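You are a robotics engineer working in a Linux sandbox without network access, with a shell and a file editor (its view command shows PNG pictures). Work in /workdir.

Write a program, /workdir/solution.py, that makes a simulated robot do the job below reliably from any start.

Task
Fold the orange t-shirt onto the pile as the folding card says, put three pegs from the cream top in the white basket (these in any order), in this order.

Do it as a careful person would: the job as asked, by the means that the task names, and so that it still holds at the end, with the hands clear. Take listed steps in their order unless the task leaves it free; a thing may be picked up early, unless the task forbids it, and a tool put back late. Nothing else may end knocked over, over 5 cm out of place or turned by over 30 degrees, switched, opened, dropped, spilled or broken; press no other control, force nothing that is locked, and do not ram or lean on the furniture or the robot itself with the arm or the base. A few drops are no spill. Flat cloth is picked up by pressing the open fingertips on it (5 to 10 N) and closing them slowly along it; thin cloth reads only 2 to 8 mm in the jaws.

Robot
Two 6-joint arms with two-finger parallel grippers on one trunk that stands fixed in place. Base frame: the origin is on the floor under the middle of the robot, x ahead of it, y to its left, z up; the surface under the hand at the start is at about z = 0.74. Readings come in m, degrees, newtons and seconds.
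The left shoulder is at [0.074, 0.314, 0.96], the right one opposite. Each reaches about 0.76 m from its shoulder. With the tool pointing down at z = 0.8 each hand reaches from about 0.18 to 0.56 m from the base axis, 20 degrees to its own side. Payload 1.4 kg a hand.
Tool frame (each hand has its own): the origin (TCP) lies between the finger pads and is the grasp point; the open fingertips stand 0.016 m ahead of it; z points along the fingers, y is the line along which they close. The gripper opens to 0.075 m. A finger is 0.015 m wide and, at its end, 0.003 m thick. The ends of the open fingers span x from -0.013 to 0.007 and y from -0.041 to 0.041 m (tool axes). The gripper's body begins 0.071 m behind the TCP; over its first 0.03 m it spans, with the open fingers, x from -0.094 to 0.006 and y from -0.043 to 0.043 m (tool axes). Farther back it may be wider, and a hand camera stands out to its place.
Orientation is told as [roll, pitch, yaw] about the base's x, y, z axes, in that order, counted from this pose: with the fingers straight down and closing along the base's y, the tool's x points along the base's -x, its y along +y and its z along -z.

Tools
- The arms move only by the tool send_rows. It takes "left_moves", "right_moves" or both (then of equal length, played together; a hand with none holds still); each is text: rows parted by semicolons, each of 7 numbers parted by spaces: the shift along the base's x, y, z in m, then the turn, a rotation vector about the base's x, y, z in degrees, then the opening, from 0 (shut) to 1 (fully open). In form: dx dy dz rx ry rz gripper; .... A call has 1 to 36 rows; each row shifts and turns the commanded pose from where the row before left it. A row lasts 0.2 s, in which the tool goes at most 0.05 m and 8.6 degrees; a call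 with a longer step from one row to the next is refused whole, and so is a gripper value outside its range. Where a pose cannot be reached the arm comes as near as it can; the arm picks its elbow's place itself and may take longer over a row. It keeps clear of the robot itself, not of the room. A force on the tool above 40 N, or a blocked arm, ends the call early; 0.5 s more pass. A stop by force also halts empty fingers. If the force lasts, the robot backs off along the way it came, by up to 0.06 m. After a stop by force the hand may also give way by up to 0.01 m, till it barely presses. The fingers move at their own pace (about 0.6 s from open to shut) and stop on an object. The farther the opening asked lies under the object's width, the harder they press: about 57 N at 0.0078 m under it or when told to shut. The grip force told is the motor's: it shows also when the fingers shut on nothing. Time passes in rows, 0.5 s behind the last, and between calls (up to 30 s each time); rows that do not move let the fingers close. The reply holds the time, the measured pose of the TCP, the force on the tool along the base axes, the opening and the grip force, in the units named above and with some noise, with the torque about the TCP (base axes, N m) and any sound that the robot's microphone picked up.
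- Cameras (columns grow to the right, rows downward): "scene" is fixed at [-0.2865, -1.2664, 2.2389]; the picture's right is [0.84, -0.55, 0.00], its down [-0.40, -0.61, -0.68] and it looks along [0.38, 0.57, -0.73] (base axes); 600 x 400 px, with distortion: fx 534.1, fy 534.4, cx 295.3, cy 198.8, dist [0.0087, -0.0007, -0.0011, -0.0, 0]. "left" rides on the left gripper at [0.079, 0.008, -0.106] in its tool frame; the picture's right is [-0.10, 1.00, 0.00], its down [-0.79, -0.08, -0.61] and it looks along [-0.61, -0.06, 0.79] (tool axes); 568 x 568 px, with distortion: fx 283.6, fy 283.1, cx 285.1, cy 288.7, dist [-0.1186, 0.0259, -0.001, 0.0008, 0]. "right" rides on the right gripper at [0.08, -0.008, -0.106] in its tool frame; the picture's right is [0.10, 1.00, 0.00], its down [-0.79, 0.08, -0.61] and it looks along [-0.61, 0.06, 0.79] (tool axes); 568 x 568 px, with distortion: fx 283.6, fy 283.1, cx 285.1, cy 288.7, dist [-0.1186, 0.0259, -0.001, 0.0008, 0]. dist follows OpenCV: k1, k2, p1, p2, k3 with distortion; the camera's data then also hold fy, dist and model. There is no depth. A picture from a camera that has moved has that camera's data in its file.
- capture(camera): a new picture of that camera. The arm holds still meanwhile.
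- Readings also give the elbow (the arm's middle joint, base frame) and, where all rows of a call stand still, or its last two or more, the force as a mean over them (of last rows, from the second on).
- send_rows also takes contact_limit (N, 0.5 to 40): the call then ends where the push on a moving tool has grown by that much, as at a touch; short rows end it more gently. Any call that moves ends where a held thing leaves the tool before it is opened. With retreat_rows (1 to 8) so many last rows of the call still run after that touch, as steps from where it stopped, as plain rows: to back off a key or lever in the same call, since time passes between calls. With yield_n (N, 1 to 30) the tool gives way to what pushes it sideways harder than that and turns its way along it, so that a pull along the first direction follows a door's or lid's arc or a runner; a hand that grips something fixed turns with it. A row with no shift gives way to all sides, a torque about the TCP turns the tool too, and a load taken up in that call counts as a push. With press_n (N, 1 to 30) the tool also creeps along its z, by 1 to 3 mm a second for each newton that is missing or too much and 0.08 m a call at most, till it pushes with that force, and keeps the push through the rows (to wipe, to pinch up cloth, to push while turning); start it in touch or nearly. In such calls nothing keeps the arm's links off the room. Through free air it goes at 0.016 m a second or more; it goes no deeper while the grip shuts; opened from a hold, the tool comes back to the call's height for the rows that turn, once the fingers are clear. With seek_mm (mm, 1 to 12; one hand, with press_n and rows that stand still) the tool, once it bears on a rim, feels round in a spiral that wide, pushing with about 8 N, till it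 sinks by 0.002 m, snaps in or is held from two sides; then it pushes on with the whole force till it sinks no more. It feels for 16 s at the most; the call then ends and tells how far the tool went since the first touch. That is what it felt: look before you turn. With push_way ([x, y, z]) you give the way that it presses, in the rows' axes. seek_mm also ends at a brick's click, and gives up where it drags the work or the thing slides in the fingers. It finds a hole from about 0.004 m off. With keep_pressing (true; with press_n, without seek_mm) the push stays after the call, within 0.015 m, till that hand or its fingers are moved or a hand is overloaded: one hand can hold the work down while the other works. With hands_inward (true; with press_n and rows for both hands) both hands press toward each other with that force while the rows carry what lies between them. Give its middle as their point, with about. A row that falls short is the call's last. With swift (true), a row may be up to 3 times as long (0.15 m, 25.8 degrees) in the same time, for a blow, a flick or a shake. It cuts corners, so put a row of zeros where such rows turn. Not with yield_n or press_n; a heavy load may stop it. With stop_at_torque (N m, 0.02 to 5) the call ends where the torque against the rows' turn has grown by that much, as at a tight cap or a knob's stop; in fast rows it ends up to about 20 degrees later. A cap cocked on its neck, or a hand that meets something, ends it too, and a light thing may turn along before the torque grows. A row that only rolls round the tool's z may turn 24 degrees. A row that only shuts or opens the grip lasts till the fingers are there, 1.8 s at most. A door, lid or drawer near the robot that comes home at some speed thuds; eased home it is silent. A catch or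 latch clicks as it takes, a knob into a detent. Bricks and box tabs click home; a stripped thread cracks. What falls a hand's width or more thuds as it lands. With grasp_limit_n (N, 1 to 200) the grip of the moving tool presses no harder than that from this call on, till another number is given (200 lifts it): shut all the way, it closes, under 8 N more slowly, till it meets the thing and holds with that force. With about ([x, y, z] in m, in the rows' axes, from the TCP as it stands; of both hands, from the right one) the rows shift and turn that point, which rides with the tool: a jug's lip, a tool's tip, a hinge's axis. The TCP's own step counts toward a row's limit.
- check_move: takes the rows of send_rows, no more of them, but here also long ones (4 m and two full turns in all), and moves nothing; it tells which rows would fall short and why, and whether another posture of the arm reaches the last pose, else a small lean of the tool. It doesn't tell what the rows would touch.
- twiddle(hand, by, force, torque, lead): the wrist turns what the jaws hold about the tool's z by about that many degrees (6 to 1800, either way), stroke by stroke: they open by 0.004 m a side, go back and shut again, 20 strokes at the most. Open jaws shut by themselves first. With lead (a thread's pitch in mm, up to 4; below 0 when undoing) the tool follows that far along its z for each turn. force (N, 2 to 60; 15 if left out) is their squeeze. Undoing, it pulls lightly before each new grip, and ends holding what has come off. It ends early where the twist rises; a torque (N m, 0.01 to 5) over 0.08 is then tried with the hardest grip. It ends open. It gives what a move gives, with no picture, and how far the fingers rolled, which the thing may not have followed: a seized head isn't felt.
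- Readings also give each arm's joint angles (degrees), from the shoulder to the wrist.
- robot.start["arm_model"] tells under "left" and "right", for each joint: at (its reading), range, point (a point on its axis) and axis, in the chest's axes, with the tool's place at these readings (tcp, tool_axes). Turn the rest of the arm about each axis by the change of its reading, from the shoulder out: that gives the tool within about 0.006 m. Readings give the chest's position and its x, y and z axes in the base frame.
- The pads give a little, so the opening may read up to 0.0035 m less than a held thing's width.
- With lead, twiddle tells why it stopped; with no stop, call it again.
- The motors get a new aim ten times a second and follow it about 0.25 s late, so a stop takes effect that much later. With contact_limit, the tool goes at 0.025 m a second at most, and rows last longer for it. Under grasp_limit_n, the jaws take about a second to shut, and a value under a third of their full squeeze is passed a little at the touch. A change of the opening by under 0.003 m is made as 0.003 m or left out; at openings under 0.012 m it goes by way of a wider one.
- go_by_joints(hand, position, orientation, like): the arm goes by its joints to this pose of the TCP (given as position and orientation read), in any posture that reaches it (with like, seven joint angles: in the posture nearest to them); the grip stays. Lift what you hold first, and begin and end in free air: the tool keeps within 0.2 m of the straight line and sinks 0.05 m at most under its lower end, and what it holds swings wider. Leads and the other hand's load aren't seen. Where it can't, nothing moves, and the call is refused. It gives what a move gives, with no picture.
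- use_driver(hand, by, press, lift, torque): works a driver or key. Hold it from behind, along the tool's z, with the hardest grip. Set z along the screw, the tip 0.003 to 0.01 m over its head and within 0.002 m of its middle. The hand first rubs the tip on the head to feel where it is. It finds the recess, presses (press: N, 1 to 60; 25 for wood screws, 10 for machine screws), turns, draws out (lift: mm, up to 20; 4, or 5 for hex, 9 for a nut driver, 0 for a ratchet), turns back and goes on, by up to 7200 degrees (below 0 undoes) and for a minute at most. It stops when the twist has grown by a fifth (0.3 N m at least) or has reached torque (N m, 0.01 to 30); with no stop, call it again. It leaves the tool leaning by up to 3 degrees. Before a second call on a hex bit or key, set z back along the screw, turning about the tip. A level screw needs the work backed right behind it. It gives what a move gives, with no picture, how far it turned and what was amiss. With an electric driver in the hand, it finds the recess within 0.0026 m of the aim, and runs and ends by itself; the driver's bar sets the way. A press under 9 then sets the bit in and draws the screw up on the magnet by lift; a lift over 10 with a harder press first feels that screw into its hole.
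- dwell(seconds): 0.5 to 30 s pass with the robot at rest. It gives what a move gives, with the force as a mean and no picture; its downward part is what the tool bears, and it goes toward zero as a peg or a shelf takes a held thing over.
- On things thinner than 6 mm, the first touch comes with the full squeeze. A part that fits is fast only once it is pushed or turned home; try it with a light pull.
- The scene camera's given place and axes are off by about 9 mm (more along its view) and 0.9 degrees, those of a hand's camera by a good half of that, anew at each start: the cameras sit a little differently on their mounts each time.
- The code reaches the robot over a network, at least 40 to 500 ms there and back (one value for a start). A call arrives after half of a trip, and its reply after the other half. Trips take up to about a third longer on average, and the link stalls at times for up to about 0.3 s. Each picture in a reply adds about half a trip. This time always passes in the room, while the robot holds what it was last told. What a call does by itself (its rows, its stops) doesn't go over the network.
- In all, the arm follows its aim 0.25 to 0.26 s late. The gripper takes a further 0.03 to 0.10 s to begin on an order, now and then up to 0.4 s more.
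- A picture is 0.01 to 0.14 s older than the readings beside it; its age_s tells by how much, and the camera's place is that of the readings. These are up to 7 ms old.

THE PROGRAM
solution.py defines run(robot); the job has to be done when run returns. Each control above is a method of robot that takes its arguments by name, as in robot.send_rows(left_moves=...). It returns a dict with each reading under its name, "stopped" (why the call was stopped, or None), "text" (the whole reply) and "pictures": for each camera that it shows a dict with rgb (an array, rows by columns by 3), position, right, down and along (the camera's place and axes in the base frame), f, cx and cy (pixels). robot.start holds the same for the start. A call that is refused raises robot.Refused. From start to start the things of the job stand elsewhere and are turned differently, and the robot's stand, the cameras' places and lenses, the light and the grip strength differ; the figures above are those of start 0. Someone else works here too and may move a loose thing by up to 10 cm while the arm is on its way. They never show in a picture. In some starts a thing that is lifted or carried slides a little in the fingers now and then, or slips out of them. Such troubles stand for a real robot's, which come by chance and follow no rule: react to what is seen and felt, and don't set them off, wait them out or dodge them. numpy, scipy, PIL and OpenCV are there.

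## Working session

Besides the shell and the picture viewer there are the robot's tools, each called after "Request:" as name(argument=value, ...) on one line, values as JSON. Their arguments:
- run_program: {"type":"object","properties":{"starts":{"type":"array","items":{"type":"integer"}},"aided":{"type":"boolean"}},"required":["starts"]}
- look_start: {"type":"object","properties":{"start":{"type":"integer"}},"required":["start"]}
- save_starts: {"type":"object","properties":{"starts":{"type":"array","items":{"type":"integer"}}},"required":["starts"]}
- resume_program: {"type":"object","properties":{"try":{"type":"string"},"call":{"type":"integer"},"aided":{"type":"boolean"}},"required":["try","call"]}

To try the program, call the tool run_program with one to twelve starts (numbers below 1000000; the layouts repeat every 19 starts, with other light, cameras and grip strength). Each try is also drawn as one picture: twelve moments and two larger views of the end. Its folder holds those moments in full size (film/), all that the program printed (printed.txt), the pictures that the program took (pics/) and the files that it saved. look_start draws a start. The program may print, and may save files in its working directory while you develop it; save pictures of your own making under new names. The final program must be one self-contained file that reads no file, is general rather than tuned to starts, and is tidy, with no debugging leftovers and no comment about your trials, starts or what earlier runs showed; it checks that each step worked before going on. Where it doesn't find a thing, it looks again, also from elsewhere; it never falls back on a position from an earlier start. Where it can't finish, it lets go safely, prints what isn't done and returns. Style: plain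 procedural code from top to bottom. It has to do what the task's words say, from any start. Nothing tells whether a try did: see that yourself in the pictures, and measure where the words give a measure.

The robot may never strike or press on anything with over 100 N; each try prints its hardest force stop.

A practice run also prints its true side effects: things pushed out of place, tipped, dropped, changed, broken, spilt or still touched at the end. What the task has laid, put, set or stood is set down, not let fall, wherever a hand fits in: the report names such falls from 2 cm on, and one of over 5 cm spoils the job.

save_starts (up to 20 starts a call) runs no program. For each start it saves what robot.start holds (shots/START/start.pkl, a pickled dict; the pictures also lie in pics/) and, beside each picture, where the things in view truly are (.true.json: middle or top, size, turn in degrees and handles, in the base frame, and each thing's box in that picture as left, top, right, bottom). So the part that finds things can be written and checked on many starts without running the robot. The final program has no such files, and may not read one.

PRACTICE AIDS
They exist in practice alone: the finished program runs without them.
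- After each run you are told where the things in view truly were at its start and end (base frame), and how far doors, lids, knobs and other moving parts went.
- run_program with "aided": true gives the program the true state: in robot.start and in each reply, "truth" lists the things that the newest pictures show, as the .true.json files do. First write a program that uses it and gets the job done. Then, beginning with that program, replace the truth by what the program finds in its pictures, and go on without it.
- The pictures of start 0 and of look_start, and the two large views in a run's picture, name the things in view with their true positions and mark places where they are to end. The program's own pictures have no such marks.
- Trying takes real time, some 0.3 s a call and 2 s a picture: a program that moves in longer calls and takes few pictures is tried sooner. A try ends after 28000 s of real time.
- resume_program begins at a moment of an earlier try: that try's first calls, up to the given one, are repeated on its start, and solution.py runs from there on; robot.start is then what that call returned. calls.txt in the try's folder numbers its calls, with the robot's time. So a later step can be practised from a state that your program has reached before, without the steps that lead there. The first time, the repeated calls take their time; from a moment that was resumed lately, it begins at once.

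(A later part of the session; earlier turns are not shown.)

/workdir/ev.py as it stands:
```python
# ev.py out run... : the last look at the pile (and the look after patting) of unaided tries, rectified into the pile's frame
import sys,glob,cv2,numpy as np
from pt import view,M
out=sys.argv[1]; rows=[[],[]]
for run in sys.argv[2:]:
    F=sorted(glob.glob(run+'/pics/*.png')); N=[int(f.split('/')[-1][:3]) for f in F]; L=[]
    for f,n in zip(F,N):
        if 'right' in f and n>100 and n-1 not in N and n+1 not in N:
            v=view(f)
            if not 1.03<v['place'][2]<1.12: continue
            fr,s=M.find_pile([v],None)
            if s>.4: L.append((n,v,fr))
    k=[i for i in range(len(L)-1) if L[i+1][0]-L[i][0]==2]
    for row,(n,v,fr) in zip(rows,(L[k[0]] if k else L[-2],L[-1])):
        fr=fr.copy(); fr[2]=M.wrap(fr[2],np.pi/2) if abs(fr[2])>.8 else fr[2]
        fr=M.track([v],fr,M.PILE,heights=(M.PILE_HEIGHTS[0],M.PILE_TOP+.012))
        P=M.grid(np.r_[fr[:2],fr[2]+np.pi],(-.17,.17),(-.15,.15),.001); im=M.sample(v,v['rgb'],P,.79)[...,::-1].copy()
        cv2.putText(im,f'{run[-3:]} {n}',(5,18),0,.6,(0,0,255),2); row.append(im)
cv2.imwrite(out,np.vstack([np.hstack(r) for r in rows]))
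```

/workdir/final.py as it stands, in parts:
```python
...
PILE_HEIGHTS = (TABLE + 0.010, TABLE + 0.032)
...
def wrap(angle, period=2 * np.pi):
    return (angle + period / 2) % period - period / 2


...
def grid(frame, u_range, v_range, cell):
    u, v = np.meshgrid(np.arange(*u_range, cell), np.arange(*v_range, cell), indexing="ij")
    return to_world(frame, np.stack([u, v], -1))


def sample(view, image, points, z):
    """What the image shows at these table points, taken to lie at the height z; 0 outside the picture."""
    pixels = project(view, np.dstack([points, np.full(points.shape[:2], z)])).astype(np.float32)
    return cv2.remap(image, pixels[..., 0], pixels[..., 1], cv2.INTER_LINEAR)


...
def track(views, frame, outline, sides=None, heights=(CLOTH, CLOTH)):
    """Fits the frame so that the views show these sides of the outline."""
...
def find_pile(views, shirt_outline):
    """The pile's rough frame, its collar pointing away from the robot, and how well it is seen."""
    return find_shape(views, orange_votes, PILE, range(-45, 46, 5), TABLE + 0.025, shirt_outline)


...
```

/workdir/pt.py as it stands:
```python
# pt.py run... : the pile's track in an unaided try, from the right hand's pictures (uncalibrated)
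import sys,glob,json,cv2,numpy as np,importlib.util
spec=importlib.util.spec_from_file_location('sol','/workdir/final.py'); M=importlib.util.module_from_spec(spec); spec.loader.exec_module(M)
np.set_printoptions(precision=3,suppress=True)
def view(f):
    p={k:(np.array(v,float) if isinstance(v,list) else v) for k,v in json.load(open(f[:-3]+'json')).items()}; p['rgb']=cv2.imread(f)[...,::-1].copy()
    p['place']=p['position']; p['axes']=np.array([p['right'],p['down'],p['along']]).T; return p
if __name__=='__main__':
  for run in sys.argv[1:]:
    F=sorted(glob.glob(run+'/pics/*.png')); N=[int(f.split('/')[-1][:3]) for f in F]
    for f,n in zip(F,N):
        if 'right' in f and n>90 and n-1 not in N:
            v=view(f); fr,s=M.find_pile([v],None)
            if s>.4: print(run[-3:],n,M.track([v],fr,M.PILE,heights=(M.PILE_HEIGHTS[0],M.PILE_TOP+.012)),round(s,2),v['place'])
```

View /workdir/v/a.png

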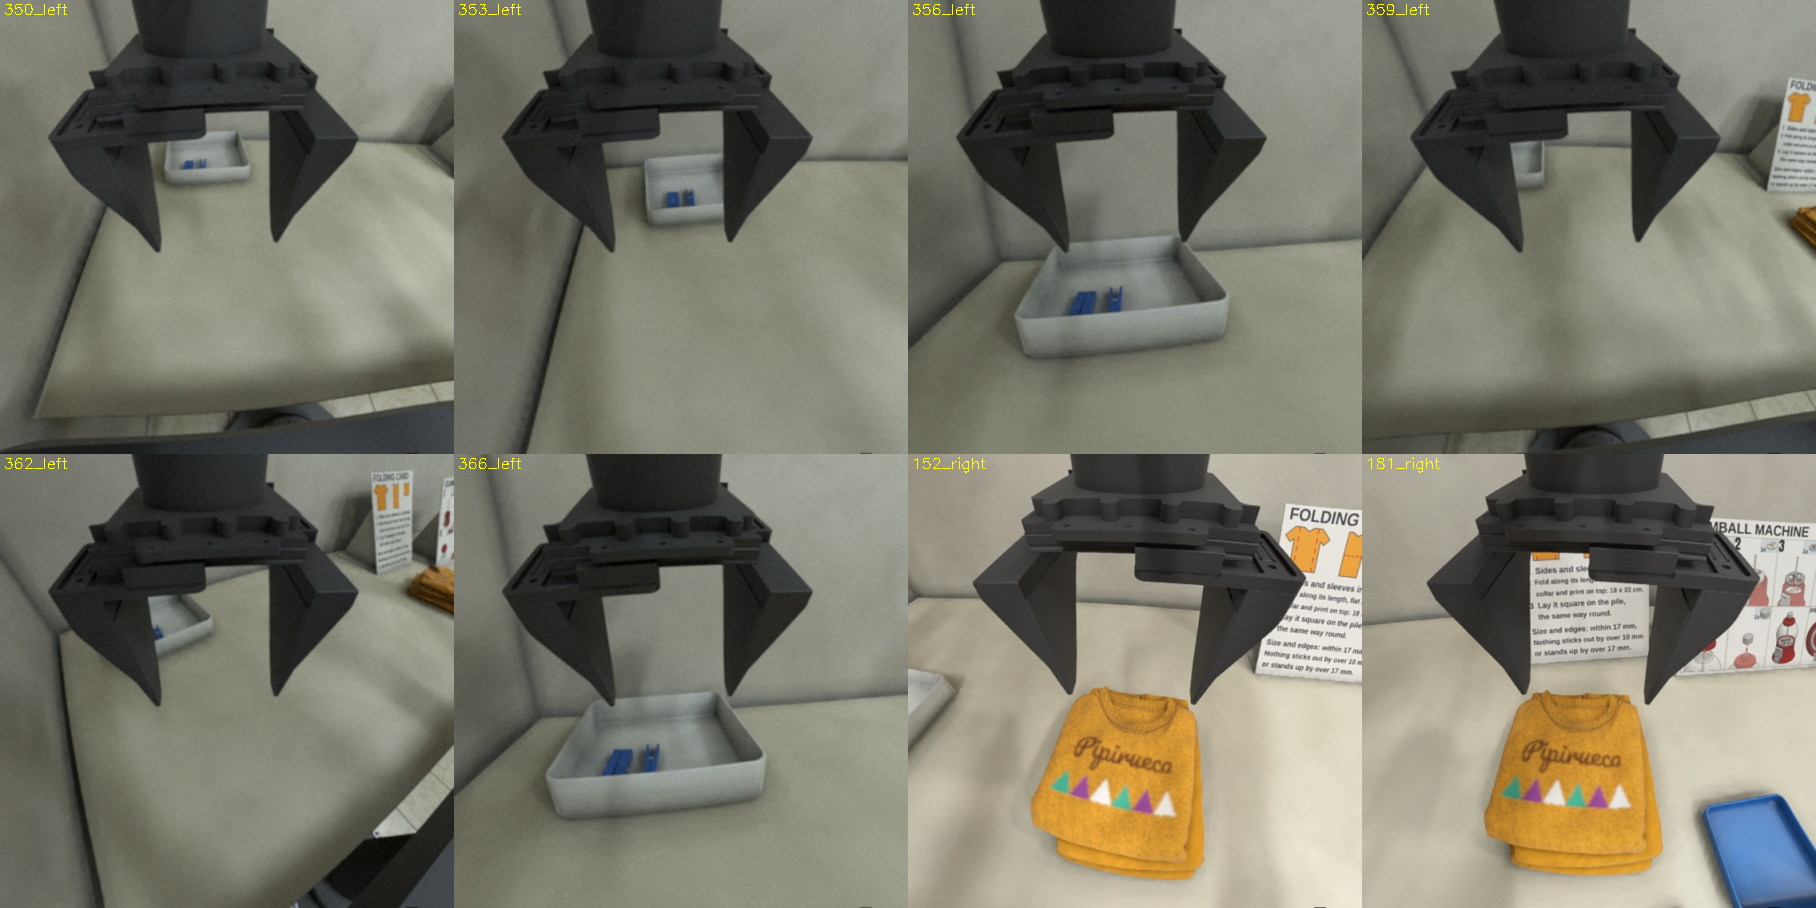

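```bash
cd /workdir && cmp solution.py final.py && echo same && wc -l solution.py
```

```text
same
1914 solution.py
```

Request:
run_program(starts=[253,254,255,256,257,258])

```text
start 253: the program ran to its end; ended at 446 s after 233 calls; force stops 0; side effects: none; picture: runs/043_start253/film.png
truly, at the start (base frame, m): orange t-shirt middle [0.515, -0.092, 0.742], its own corners (two of the hem, then the upper outer ends) [[0.336, 0.131, 0.742], [0.669, 0.149, 0.742], [0.774, -0.193, 0.743], [0.269, -0.22, 0.743]], the middle of its top edge [0.526, -0.294, 0.742], 100% lying open; peg middle [0.309, 0.382, 0.746], turned 22.0 degrees; white basket top [0.54, 0.329, 0.744], turned -117.0 degrees; peg middle [0.285, -0.509, 0.746], turned 80.0 degrees; peg middle [0.395, 0.499, 0.746], turned 17.0 degrees; folded orange t-shirt middle [0.466, -0.457, 0.771], turned -110.0 degrees; folded orange t-shirt middle [0.464, -0.451, 0.75], turned -113.0 degrees; blue scrap tray middle [0.33, -0.71, 0.751], turned -90.0 degrees; white basket middle [0.54, 0.329, 0.765], turned -117.0 degrees
truly, at the end (base frame, m): orange t-shirt middle [0.455, -0.448, 0.792], its own corners (two of the hem, then the upper outer ends) [[0.571, -0.452, 0.798], [0.547, -0.508, 0.792], [0.469, -0.433, 0.793], [0.45, -0.48, 0.794]], the middle of its top edge [0.544, -0.481, 0.787], 28% lying open; peg middle [0.53, 0.337, 0.75], turned 4.0 degrees; white basket top [0.54, 0.331, 0.744], turned -117.0 degrees; peg middle [0.517, 0.381, 0.75], turned 11.0 degrees; peg middle [0.553, 0.287, 0.75], turned -179.0 degrees; folded orange t-shirt middle [0.466, -0.448, 0.771], turned -112.0 degrees; folded orange t-shirt middle [0.464, -0.441, 0.75], turned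 -115.0 degrees; white basket middle [0.54, 0.331, 0.765], turned -117.0 degrees; blue scrap tray middle [0.33, -0.71, 0.751], turned -90.0 degrees

start 254: the program ran to its end; ended at 444 s after 250 calls; force stops 0; side effects: none; picture: runs/043_start254/film.png
truly, at the start (base frame, m): orange t-shirt middle [0.564, -0.191, 0.742], its own corners (two of the hem, then the upper outer ends) [[0.444, 0.068, 0.742], [0.771, 0.005, 0.742], [0.79, -0.352, 0.743], [0.294, -0.256, 0.743]], the middle of its top edge [0.525, -0.39, 0.742], 100% lying open; peg middle [0.373, -0.571, 0.746], turned 114.0 degrees; white basket top [0.552, 0.199, 0.744], turned -75.0 degrees; peg middle [0.348, 0.297, 0.746], turned -174.0 degrees; peg middle [0.34, 0.18, 0.746], turned 50.0 degrees; folded orange t-shirt middle [0.556, -0.583, 0.771], turned -80.0 degrees; white basket middle [0.552, 0.199, 0.765], turned -75.0 degrees; folded orange t-shirt middle [0.555, -0.574, 0.75], turned -82.0 degrees; blue scrap tray middle [0.38, -0.81, 0.751], turned -90.0 degrees
truly, at the end (base frame, m): orange t-shirt middle [0.572, -0.588, 0.793], its own corners (two of the hem, then the upper outer ends) [[0.671, -0.498, 0.795], [0.684, -0.634, 0.789], [0.592, -0.546, 0.794], [0.59, -0.642, 0.795]], the middle of its top edge [0.655, -0.582, 0.787], 27% lying open; peg middle [0.502, 0.215, 0.75], turned 169.0 degrees; white basket top [0.544, 0.196, 0.744], turned -75.0 degrees; peg middle [0.502, 0.167, 0.75], turned -40.0 degrees; peg middle [0.59, 0.197, 0.75], turned -100.0 degrees; white basket middle [0.544, 0.196, 0.765], turned -75.0 degrees; folded orange t-shirt middle [0.562, -0.582, 0.771], turned -78.0 degrees; folded orange t-shirt middle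 [0.561, -0.572, 0.75], turned -79.0 degrees; blue scrap tray middle [0.38, -0.81, 0.751], turned -90.0 degrees

start 255: the program ran to its end; ended at 510 s after 246 calls; force stops 0; side effects: none; picture: runs/043_start255/film.png
truly, at the start (base frame, m): orange t-shirt middle [0.465, 0.008, 0.742], its own corners (two of the hem, then the upper outer ends) [[0.289, 0.233, 0.742], [0.622, 0.247, 0.742], [0.722, -0.096, 0.743], [0.218, -0.117, 0.743]], the middle of its top edge [0.474, -0.194, 0.742], 100% lying open; peg middle [0.415, 0.588, 0.746], turned -40.0 degrees; white basket top [0.421, 0.401, 0.744], turned -86.0 degrees; peg middle [0.446, -0.617, 0.746], turned -135.0 degrees; peg middle [0.249, 0.39, 0.746], turned 150.0 degrees; folded orange t-shirt middle [0.38, -0.346, 0.771], turned -76.0 degrees; folded orange t-shirt middle [0.379, -0.337, 0.75], turned -78.0 degrees; white basket middle [0.421, 0.401, 0.765], turned -86.0 degrees; blue scrap tray middle [0.28, -0.61, 0.751], turned -90.0 degrees; folding card middle [0.7, -0.368, 0.881], turned -91.0 degrees; new wheel middle [0.265, -0.745, 0.75], turned -90.0 degrees
truly, at the end (base frame, m): orange t-shirt middle [0.377, -0.339, 0.791], its own corners (two of the hem, then the upper outer ends) [[0.485, -0.295, 0.796], [0.483, -0.338, 0.795], [0.377, -0.302, 0.792], [0.388, -0.379, 0.794]], the middle of its top edge [0.476, -0.323, 0.794], 28% lying open; peg middle [0.433, 0.398, 0.75], turned 10.0 degrees; white basket top [0.425, 0.403, 0.744], turned -87.0 degrees; peg middle [0.417, 0.44, 0.75], turned -158.0 degrees; peg middle [0.483, 0.37, 0.75], turned -149.0 degrees; folded orange t-shirt middle [0.386, -0.344, 0.771], turned -80.0 degrees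; folded orange t-shirt middle [0.386, -0.335, 0.75], turned -83.0 degrees; white basket middle [0.425, 0.403, 0.765], turned -87.0 degrees; blue scrap tray middle [0.28, -0.61, 0.751], turned -90.0 degrees; folding card middle [0.7, -0.368, 0.881], turned -91.0 degrees

start 256: the program ran to its end; ended at 514 s after 256 calls; force stops 0; side effects: none; picture: runs/043_start256/film.png
truly, at the start (base frame, m): orange t-shirt middle [0.464, -0.291, 0.742], its own corners (two of the hem, then the upper outer ends) [[0.332, -0.038, 0.742], [0.662, -0.086, 0.742], [0.697, -0.441, 0.743], [0.198, -0.369, 0.743]], the middle of its top edge [0.435, -0.492, 0.742], 100% lying open; peg middle [0.325, 0.187, 0.746], turned 14.0 degrees; white basket top [0.714, 0.191, 0.744], turned -161.0 degrees; peg middle [0.361, 0.283, 0.746], turned -129.0 degrees; peg middle [0.268, -0.806, 0.746], turned -33.0 degrees; folded orange t-shirt middle [0.431, -0.646, 0.771], turned -95.0 degrees; folded orange t-shirt middle [0.429, -0.647, 0.75], turned -98.0 degrees
truly, at the end (base frame, m): orange t-shirt middle [0.422, -0.639, 0.793], its own corners (two of the hem, then the upper outer ends) [[0.534, -0.609, 0.794], [0.522, -0.68, 0.8], [0.432, -0.629, 0.787], [0.405, -0.618, 0.794]], the middle of its top edge [0.52, -0.655, 0.793], 27% lying open; peg middle [0.663, 0.203, 0.75], turned 170.0 degrees; white basket top [0.712, 0.193, 0.744], turned -161.0 degrees; peg middle [0.696, 0.146, 0.75], turned 12.0 degrees; peg middle [0.667, 0.2, 0.762], turned -8.0 degrees; folded orange t-shirt middle [0.429, -0.644, 0.771], turned -94.0 degrees; folded orange t-shirt middle [0.427, -0.649, 0.75], turned -98.0 degrees

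start 257: the program ran to its end; ended at 430 s after 243 calls; force stops 0; side effects: none; picture: runs/043_start257/film.png
truly, at the start (base frame, m): orange t-shirt middle [0.515, -0.229, 0.742], its own corners (two of the hem, then the upper outer ends) [[0.688, -0.456, 0.742], [0.355, -0.466, 0.742], [0.259, -0.122, 0.743], [0.764, -0.107, 0.743]], the middle of its top edge [0.509, -0.026, 0.742], 100% lying open; peg middle [0.279, -0.692, 0.746], turned 87.0 degrees; white basket top [0.737, 0.261, 0.744], turned -5.0 degrees; peg middle [0.364, 0.388, 0.746], turned 28.0 degrees; peg middle [0.338, 0.171, 0.746], turned 116.0 degrees
truly, at the end (base frame, m): orange t-shirt middle [0.458, -0.62, 0.792], its own corners (two of the hem, then the upper outer ends) [[0.552, -0.552, 0.797], [0.575, -0.644, 0.795], [0.467, -0.596, 0.798], [0.474, -0.61, 0.789]], the middle of its top edge [0.551, -0.581, 0.794], 30% lying open; peg middle [0.706, 0.27, 0.75], turned -2.0 degrees; white basket top [0.737, 0.26, 0.744], turned -5.0 degrees; peg middle [0.694, 0.322, 0.75], turned -179.0 degrees; peg middle [0.71, 0.23, 0.75], turned -27.0 degrees; folded orange t-shirt middle [0.462, -0.619, 0.771], turned -73.0 degrees; folded orange t-shirt middle [0.459, -0.608, 0.75], turned -77.0 degrees; blue scrap tray middle [0.33, -0.86, 0.751], turned -90.0 degrees

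start 258: the program ran to its end; ended at 491 s after 242 calls; force stops 0; side effects: none; picture: runs/043_start258/film.png
truly, at the start (base frame, m): orange t-shirt middle [0.515, 0.071, 0.742], its own corners (two of the hem, then the upper outer ends) [[0.671, -0.168, 0.742], [0.338, -0.153, 0.742], [0.268, 0.198, 0.743], [0.773, 0.174, 0.743]], the middle of its top edge [0.525, 0.274, 0.742], 100% lying open; peg middle [0.447, 0.621, 0.746], turned -82.0 degrees; white basket top [0.514, 0.453, 0.744], turned -89.0 degrees; peg middle [0.529, -0.557, 0.746], turned -172.0 degrees; peg middle [0.279, 0.522, 0.746], turned -57.0 degrees; blue scrap tray middle [0.33, -0.56, 0.751], turned -90.0 degrees; new wheel middle [0.315, -0.695, 0.75], turned -90.0 degrees; folded orange t-shirt middle [0.473, -0.306, 0.771], turned -101.0 degrees; folded orange t-shirt middle [0.471, -0.306, 0.75], turned -104.0 degrees; folding card middle [0.753, -0.358, 0.881], turned -90.0 degrees; white basket middle [0.514, 0.453, 0.765], turned -89.0 degrees; gumball machine leaflet middle [0.729, -0.765, 0.873], turned -90.0 degrees
truly, at the end (base frame, m): orange t-shirt middle [0.468, -0.31, 0.792], its own corners (two of the hem, then the upper outer ends) [[0.59, -0.297, 0.798], [0.582, -0.359, 0.795], [0.474, -0.274, 0.794], [0.471, -0.312, 0.789]], the middle of its top edge [0.559, -0.306, 0.794], 28% lying open; peg middle [0.518, 0.45, 0.75], turned -162.0 degrees; white basket top [0.514, 0.453, 0.744], turned -89.0 degrees; peg middle [0.482, 0.486, 0.75], turned -134.0 degrees; peg middle [0.551, 0.411, 0.75], turned -167.0 degrees; folded orange t-shirt middle [0.476, -0.307, 0.771], turned -98.0 degrees; folded orange t-shirt middle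 [0.475, -0.311, 0.75], turned -101.0 degrees; blue scrap tray middle [0.33, -0.56, 0.751], turned -90.0 degrees; white basket middle [0.514, 0.453, 0.765], turned -89.0 degrees; new wheel middle [0.315, -0.695, 0.75], turned -90.0 degrees
```

```bash
cd /workdir && python3 ev.py v/a.png runs/043*; for d in runs/043*; do echo "== $d"; cat $d/printed.txt; done
```

```text
== runs/043_start253
== runs/043_start254
== runs/043_start255
== runs/043_start256
== runs/043_start257
== runs/043_start258
```

View /workdir/v/a.png

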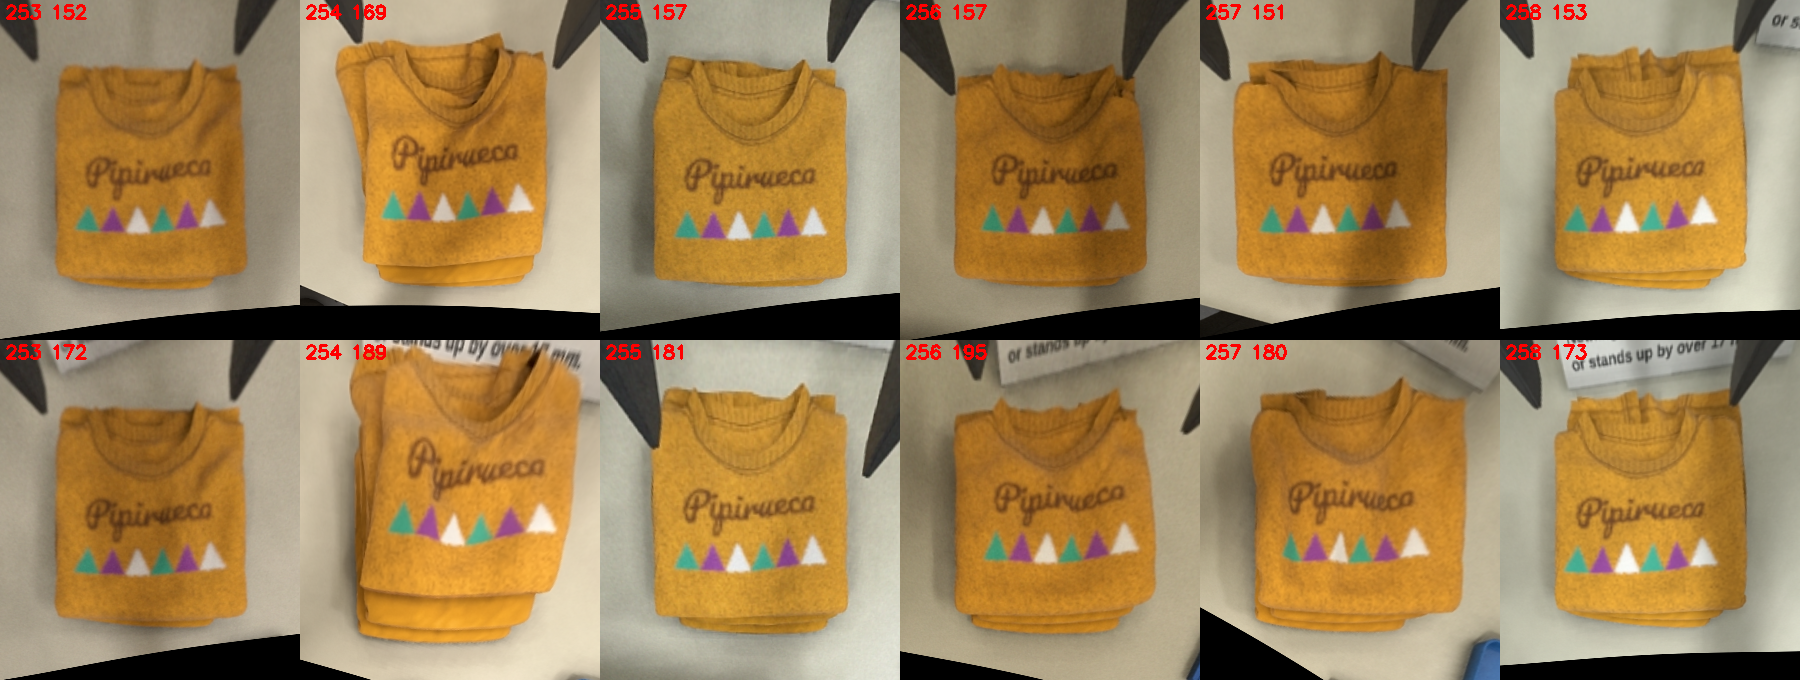

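```bash
cd /workdir && cat ev.py; ls runs/043_start257 runs/043_start257/film; ls runs/043_start257/pics | head -100 | tr '\n' ' '
```

```text
# ev.py out run... : the last look at the pile (and the look after patting) of unaided tries, rectified into the pile's frame
import sys,glob,cv2,numpy as np
from pt import view,M
out=sys.argv[1]; rows=[[],[]]
for run in sys.argv[2:]:
    F=sorted(glob.glob(run+'/pics/*.png')); N=[int(f.split('/')[-1][:3]) for f in F]; L=[]
    for f,n in zip(F,N):
        if 'right' in f and n>100 and n-1 not in N and n+1 not in N:
            v=view(f)
            if not 1.03<v['place'][2]<1.12: continue
            fr,s=M.find_pile([v],None)
            if s>.4: L.append((n,v,fr))
    k=[i for i in range(len(L)-1) if L[i+1][0]-L[i][0]==2]
    for row,(n,v,fr) in zip(rows,(L[k[0]] if k else L[-2],L[-1])):
        fr=fr.copy(); fr[2]=M.wrap(fr[2],np.pi/2) if abs(fr[2])>.8 else fr[2]
        fr=M.track([v],fr,M.PILE,heights=(M.PILE_HEIGHTS[0],M.PILE_TOP+.012))
        P=M.grid(np.r_[fr[:2],fr[2]+np.pi],(-.17,.17),(-.15,.15),.001); im=M.sample(v,v['rgb'],P,.79)[...,::-1].copy()
        cv2.putText(im,f'{run[-3:]} {n}',(5,18),0,.6,(0,0,255),2); row.append(im)
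cv2.imwrite(out,np.vstack([np.hstack(r) for r in rows]))
runs/043_start257:
calls.txt
film
film.png
pics
printed.txt
solution.py

runs/043_start257/film:
00_0s.png
01_15s.png
02_40s.png
03_69s.png
04_94s.png
05_121s.png
06_144s.png
07_182s.png
08_230s.png
09_287s.png
10_362s.png
11_430s.png
000_left.json 000_left.png 000_right.json 000_right.png 000_scene.json 000_scene.png 002_left.json 002_left.png 003_right.json 003_right.png 005_left.json 005_left.png 006_right.json 006_right.png 008_scene.json 008_scene.png 010_left.json 010_left.png 011_right.json 011_right.png 013_left.json 013_left.png 015_right.json 015_right.png 017_left.json 017_left.png 018_right.json 018_right.png 025_left.json 025_left.png 026_right.json 026_right.png 028_left.json 028_left.png 029_right.json 029_right.png 032_left.json 032_left.png 033_right.json 033_right.png 043_left.json 043_left.png 044_right.json 044_right.png 052_left.json 052_left.png 053_right.json 053_right.png 063_left.json 063_left.png 064_right.json 064_right.png 075_left.json 075_left.png 076_right.json 076_right.png 084_left.json 084_left.png 085_right.json 085_right.png 090_left.json 090_left.png 091_right.json 091_right.png 100_left.json 100_left.png 101_right.json 101_right.png 110_left.json 110_left.png 111_right.json 111_right.png 113_right.json 113_right.png 123_right.json 123_right.png 125_left.json 125_left.png 126_right.json 126_right.png 129_left.json 129_left.png 130_right.json 130_right.png 137_left.json 137_left.png 138_right.json 138_right.png 146_right.json 146_right.png 151_right.json 151_right.png 153_right.json 153_right.png 162_right.json 162_right.png 171_right.json 171_right.png 180_right.json 180_right.png 
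```

View /workdir/runs/043_start254/film.png

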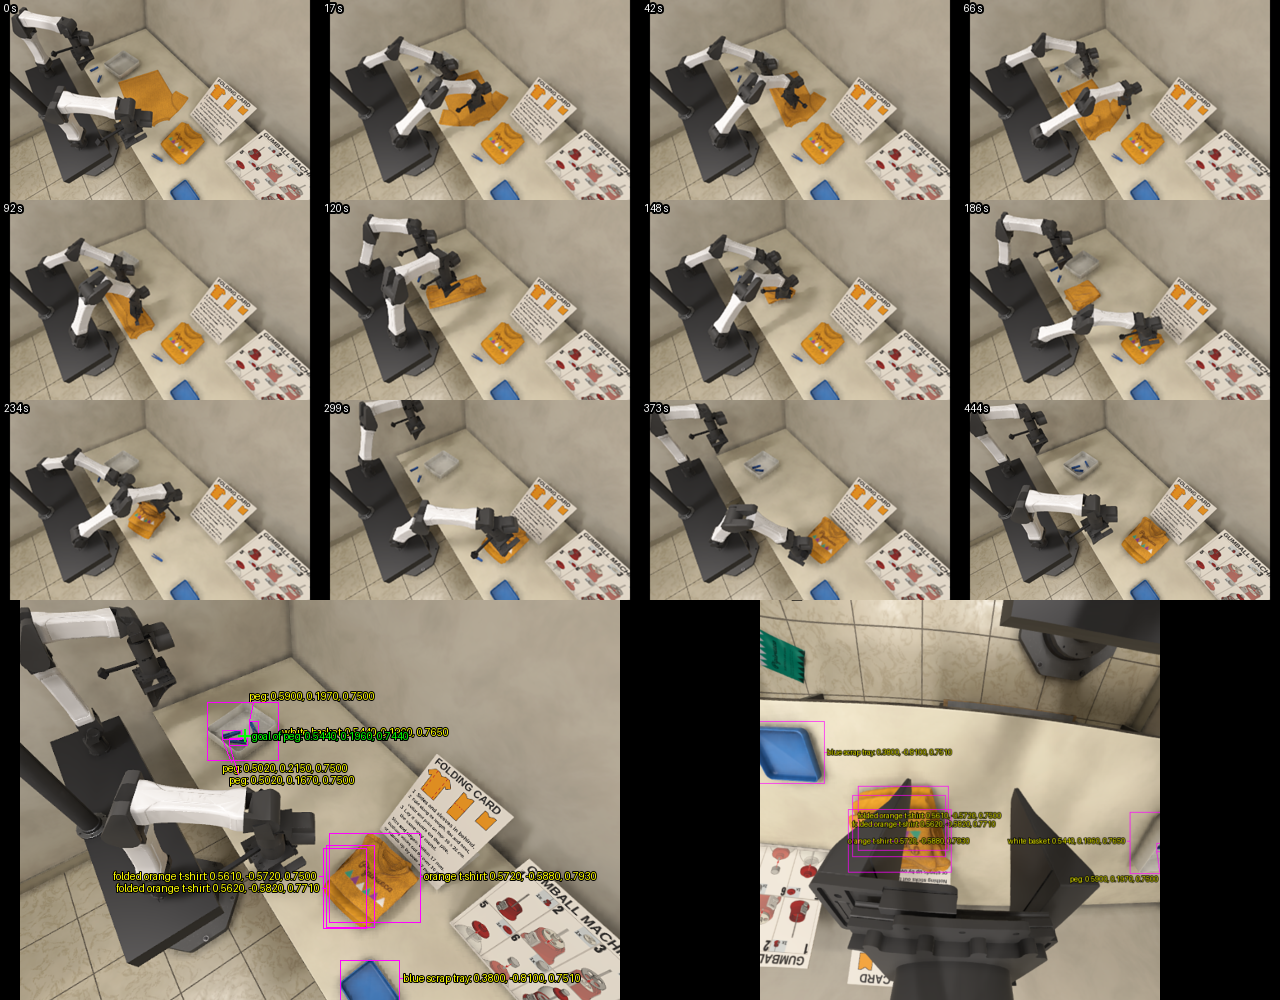

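View /workdir/runs/043_start257/film.png

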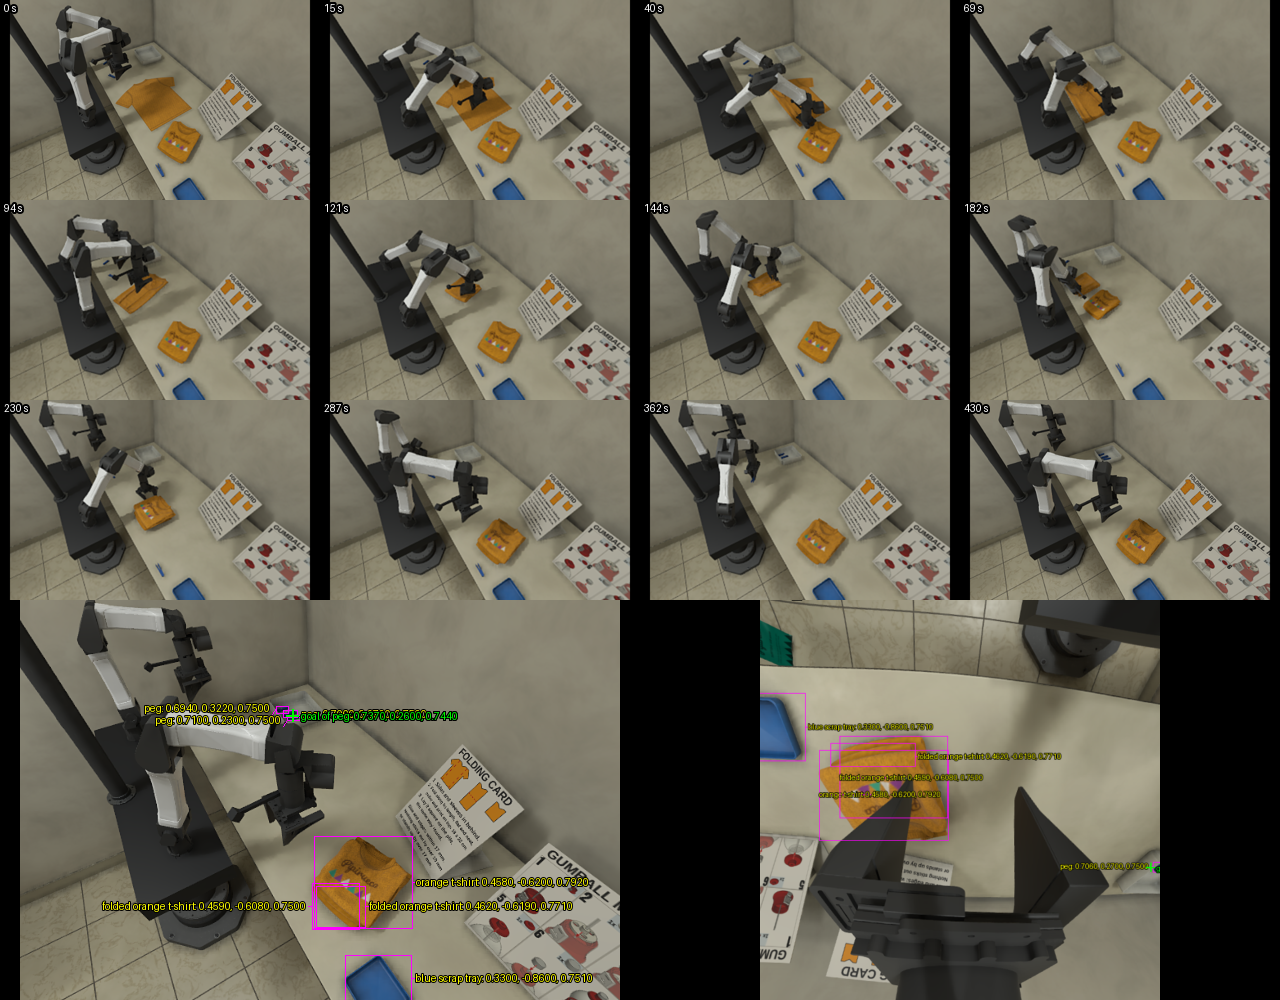

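```bash
cd /workdir && f=$(ls shots/*/pics/*scene*.true.json | head -1); python3 - <<E
import json,glob
d=json.load(open("$f"))
for t in (d if isinstance(d,list) else d.get('things',d)):
    if 'folded' in str(t): print(t)
E
cat > ms.py <<'E'
import sys,glob,cv2,numpy as np
from pt import view,M
tiles=[]
for run in sorted(glob.glob('runs/042*')+glob.glob('runs/043*')):
    F=sorted(glob.glob(run+'/pics/*.png')); N=[int(f.split('/')[-1][:3]) for f in F]; L=[]
    for f,n in zip(F,N):
        if 'right' in f and n>100 and n-1 not in N and n+1 not in N:
            v=view(f)
            if not 1.03<v['place'][2]<1.12: continue
            fr,s=M.find_pile([v],None)
            if s>.4: L.append((n,v,fr))
    k=[i for i in range(len(L)-1) if L[i+1][0]-L[i][0]==2]
    n,v,fr=L[k[0]+1] if k else L[-2]
    fr=fr.copy(); fr[2]=M.wrap(fr[2],np.pi/2) if abs(fr[2])>.8 else fr[2]
    fr=M.track([v],fr,M.PILE,heights=(M.PILE_HEIGHTS[0],M.PILE_TOP+.012))
    P=M.grid(np.r_[fr[:2],fr[2]+np.pi],(-.15,.15),(-.15,.15),.001); im=M.sample(v,v['rgb'],P,.793)[...,::-1].copy()
    h=cv2.cvtColor(im,cv2.COLOR_BGR2HSV); m=((h[...,1]>120)&(h[...,0]<30)&(h[...,2]>50)).astype(np.uint8)
    c=max(cv2.findContours(m,cv2.RETR_EXTERNAL,cv2.CHAIN_APPROX_NONE)[0],key=cv2.contourArea); m[:]=0; cv2.drawContours(m,[c],-1,1,-1)
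    ys=np.flatnonzero(m.sum(1)>100); w=m.sum(1)
    print(run[-3:],n,'cam z %.3f'%v['place'][2],'widths far..near',[int(w[int(ys[0]+q*(ys[-1]-ys[0]))]) for q in (.12,.25,.5,.75)])
    if run[-3:] in ('247','254','257','258'):
        im=cv2.resize(im,None,fx=1.5,fy=1.5)
        for g in range(0,451,75): cv2.line(im,(g,0),(g,450),(255,0,0),1); cv2.line(im,(0,g),(450,g),(255,0,0),1)
        cv2.putText(im,run[-3:]+' grid 5 cm',(5,18),0,.6,(0,0,255),2); tiles.append(im)
cv2.imwrite('v/m.png',np.hstack(tiles))
E
timeout 200 python3 ms.py
```

```text
{'name': 'folded orange t-shirt', 'centre': [0.397, -0.503, 0.771], 'size': [0.189, 0.229, 0.021], 'yaw': -92.0, 'tilt': 0, 'foot_top_z': [0.761, 0.782], 'box': [299, 250, 375, 314]}
{'name': 'folded orange t-shirt', 'centre': [0.395, -0.503, 0.75], 'size': [0.189, 0.229, 0.021], 'yaw': -95.0, 'tilt': 0, 'foot_top_z': [0.738, 0.762], 'box': [296, 273, 372, 316]}
247 154 cam z 1.085 widths far..near [179, 188, 195, 202]
248 161 cam z 1.087 widths far..near [187, 190, 190, 188]
249 214 cam z 1.079 widths far..near [173, 191, 198, 192]
250 164 cam z 1.083 widths far..near [167, 175, 181, 180]
251 160 cam z 1.077 widths far..near [186, 188, 184, 181]
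252 171 cam z 1.079 widths far..near [186, 188, 188, 190]
253 154 cam z 1.081 widths far..near [181, 184, 188, 186]
254 171 cam z 1.077 widths far..near [208, 198, 183, 177]
255 159 cam z 1.077 widths far..near [183, 191, 192, 189]
256 159 cam z 1.076 widths far..near [178, 185, 189, 189]
257 153 cam z 1.078 widths far..near [208, 210, 210, 206]
258 155 cam z 1.083 widths far..near [171, 185, 188, 189]
```

View /workdir/v/m.png

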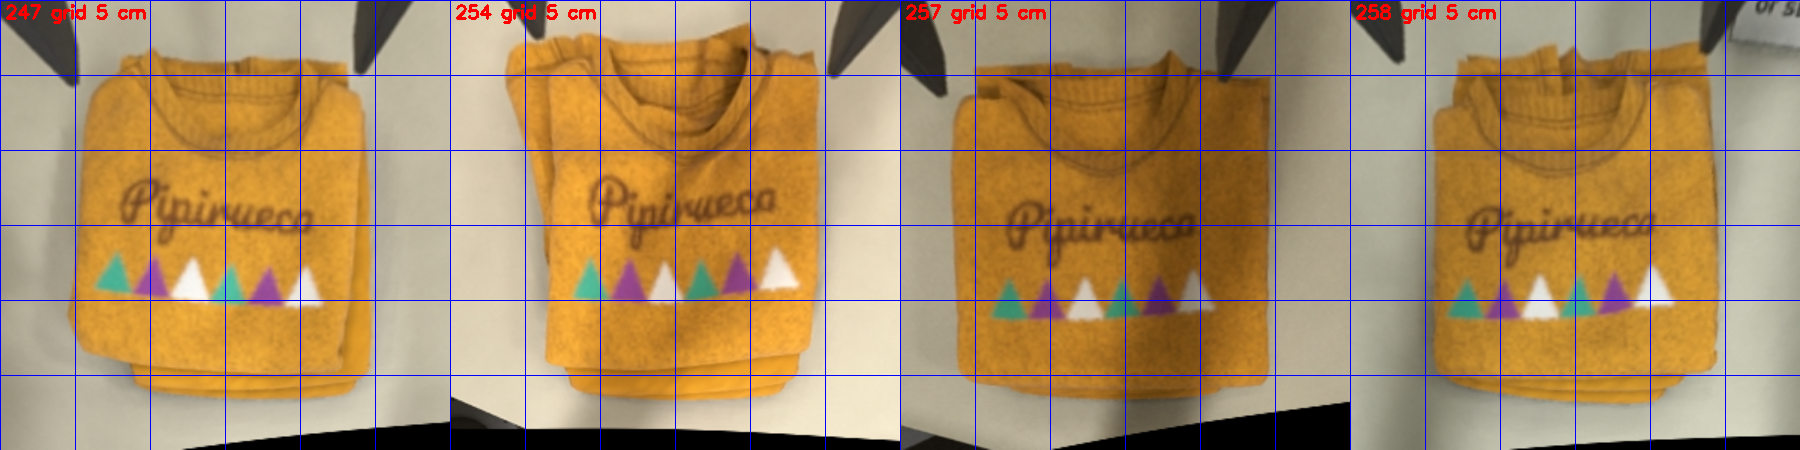

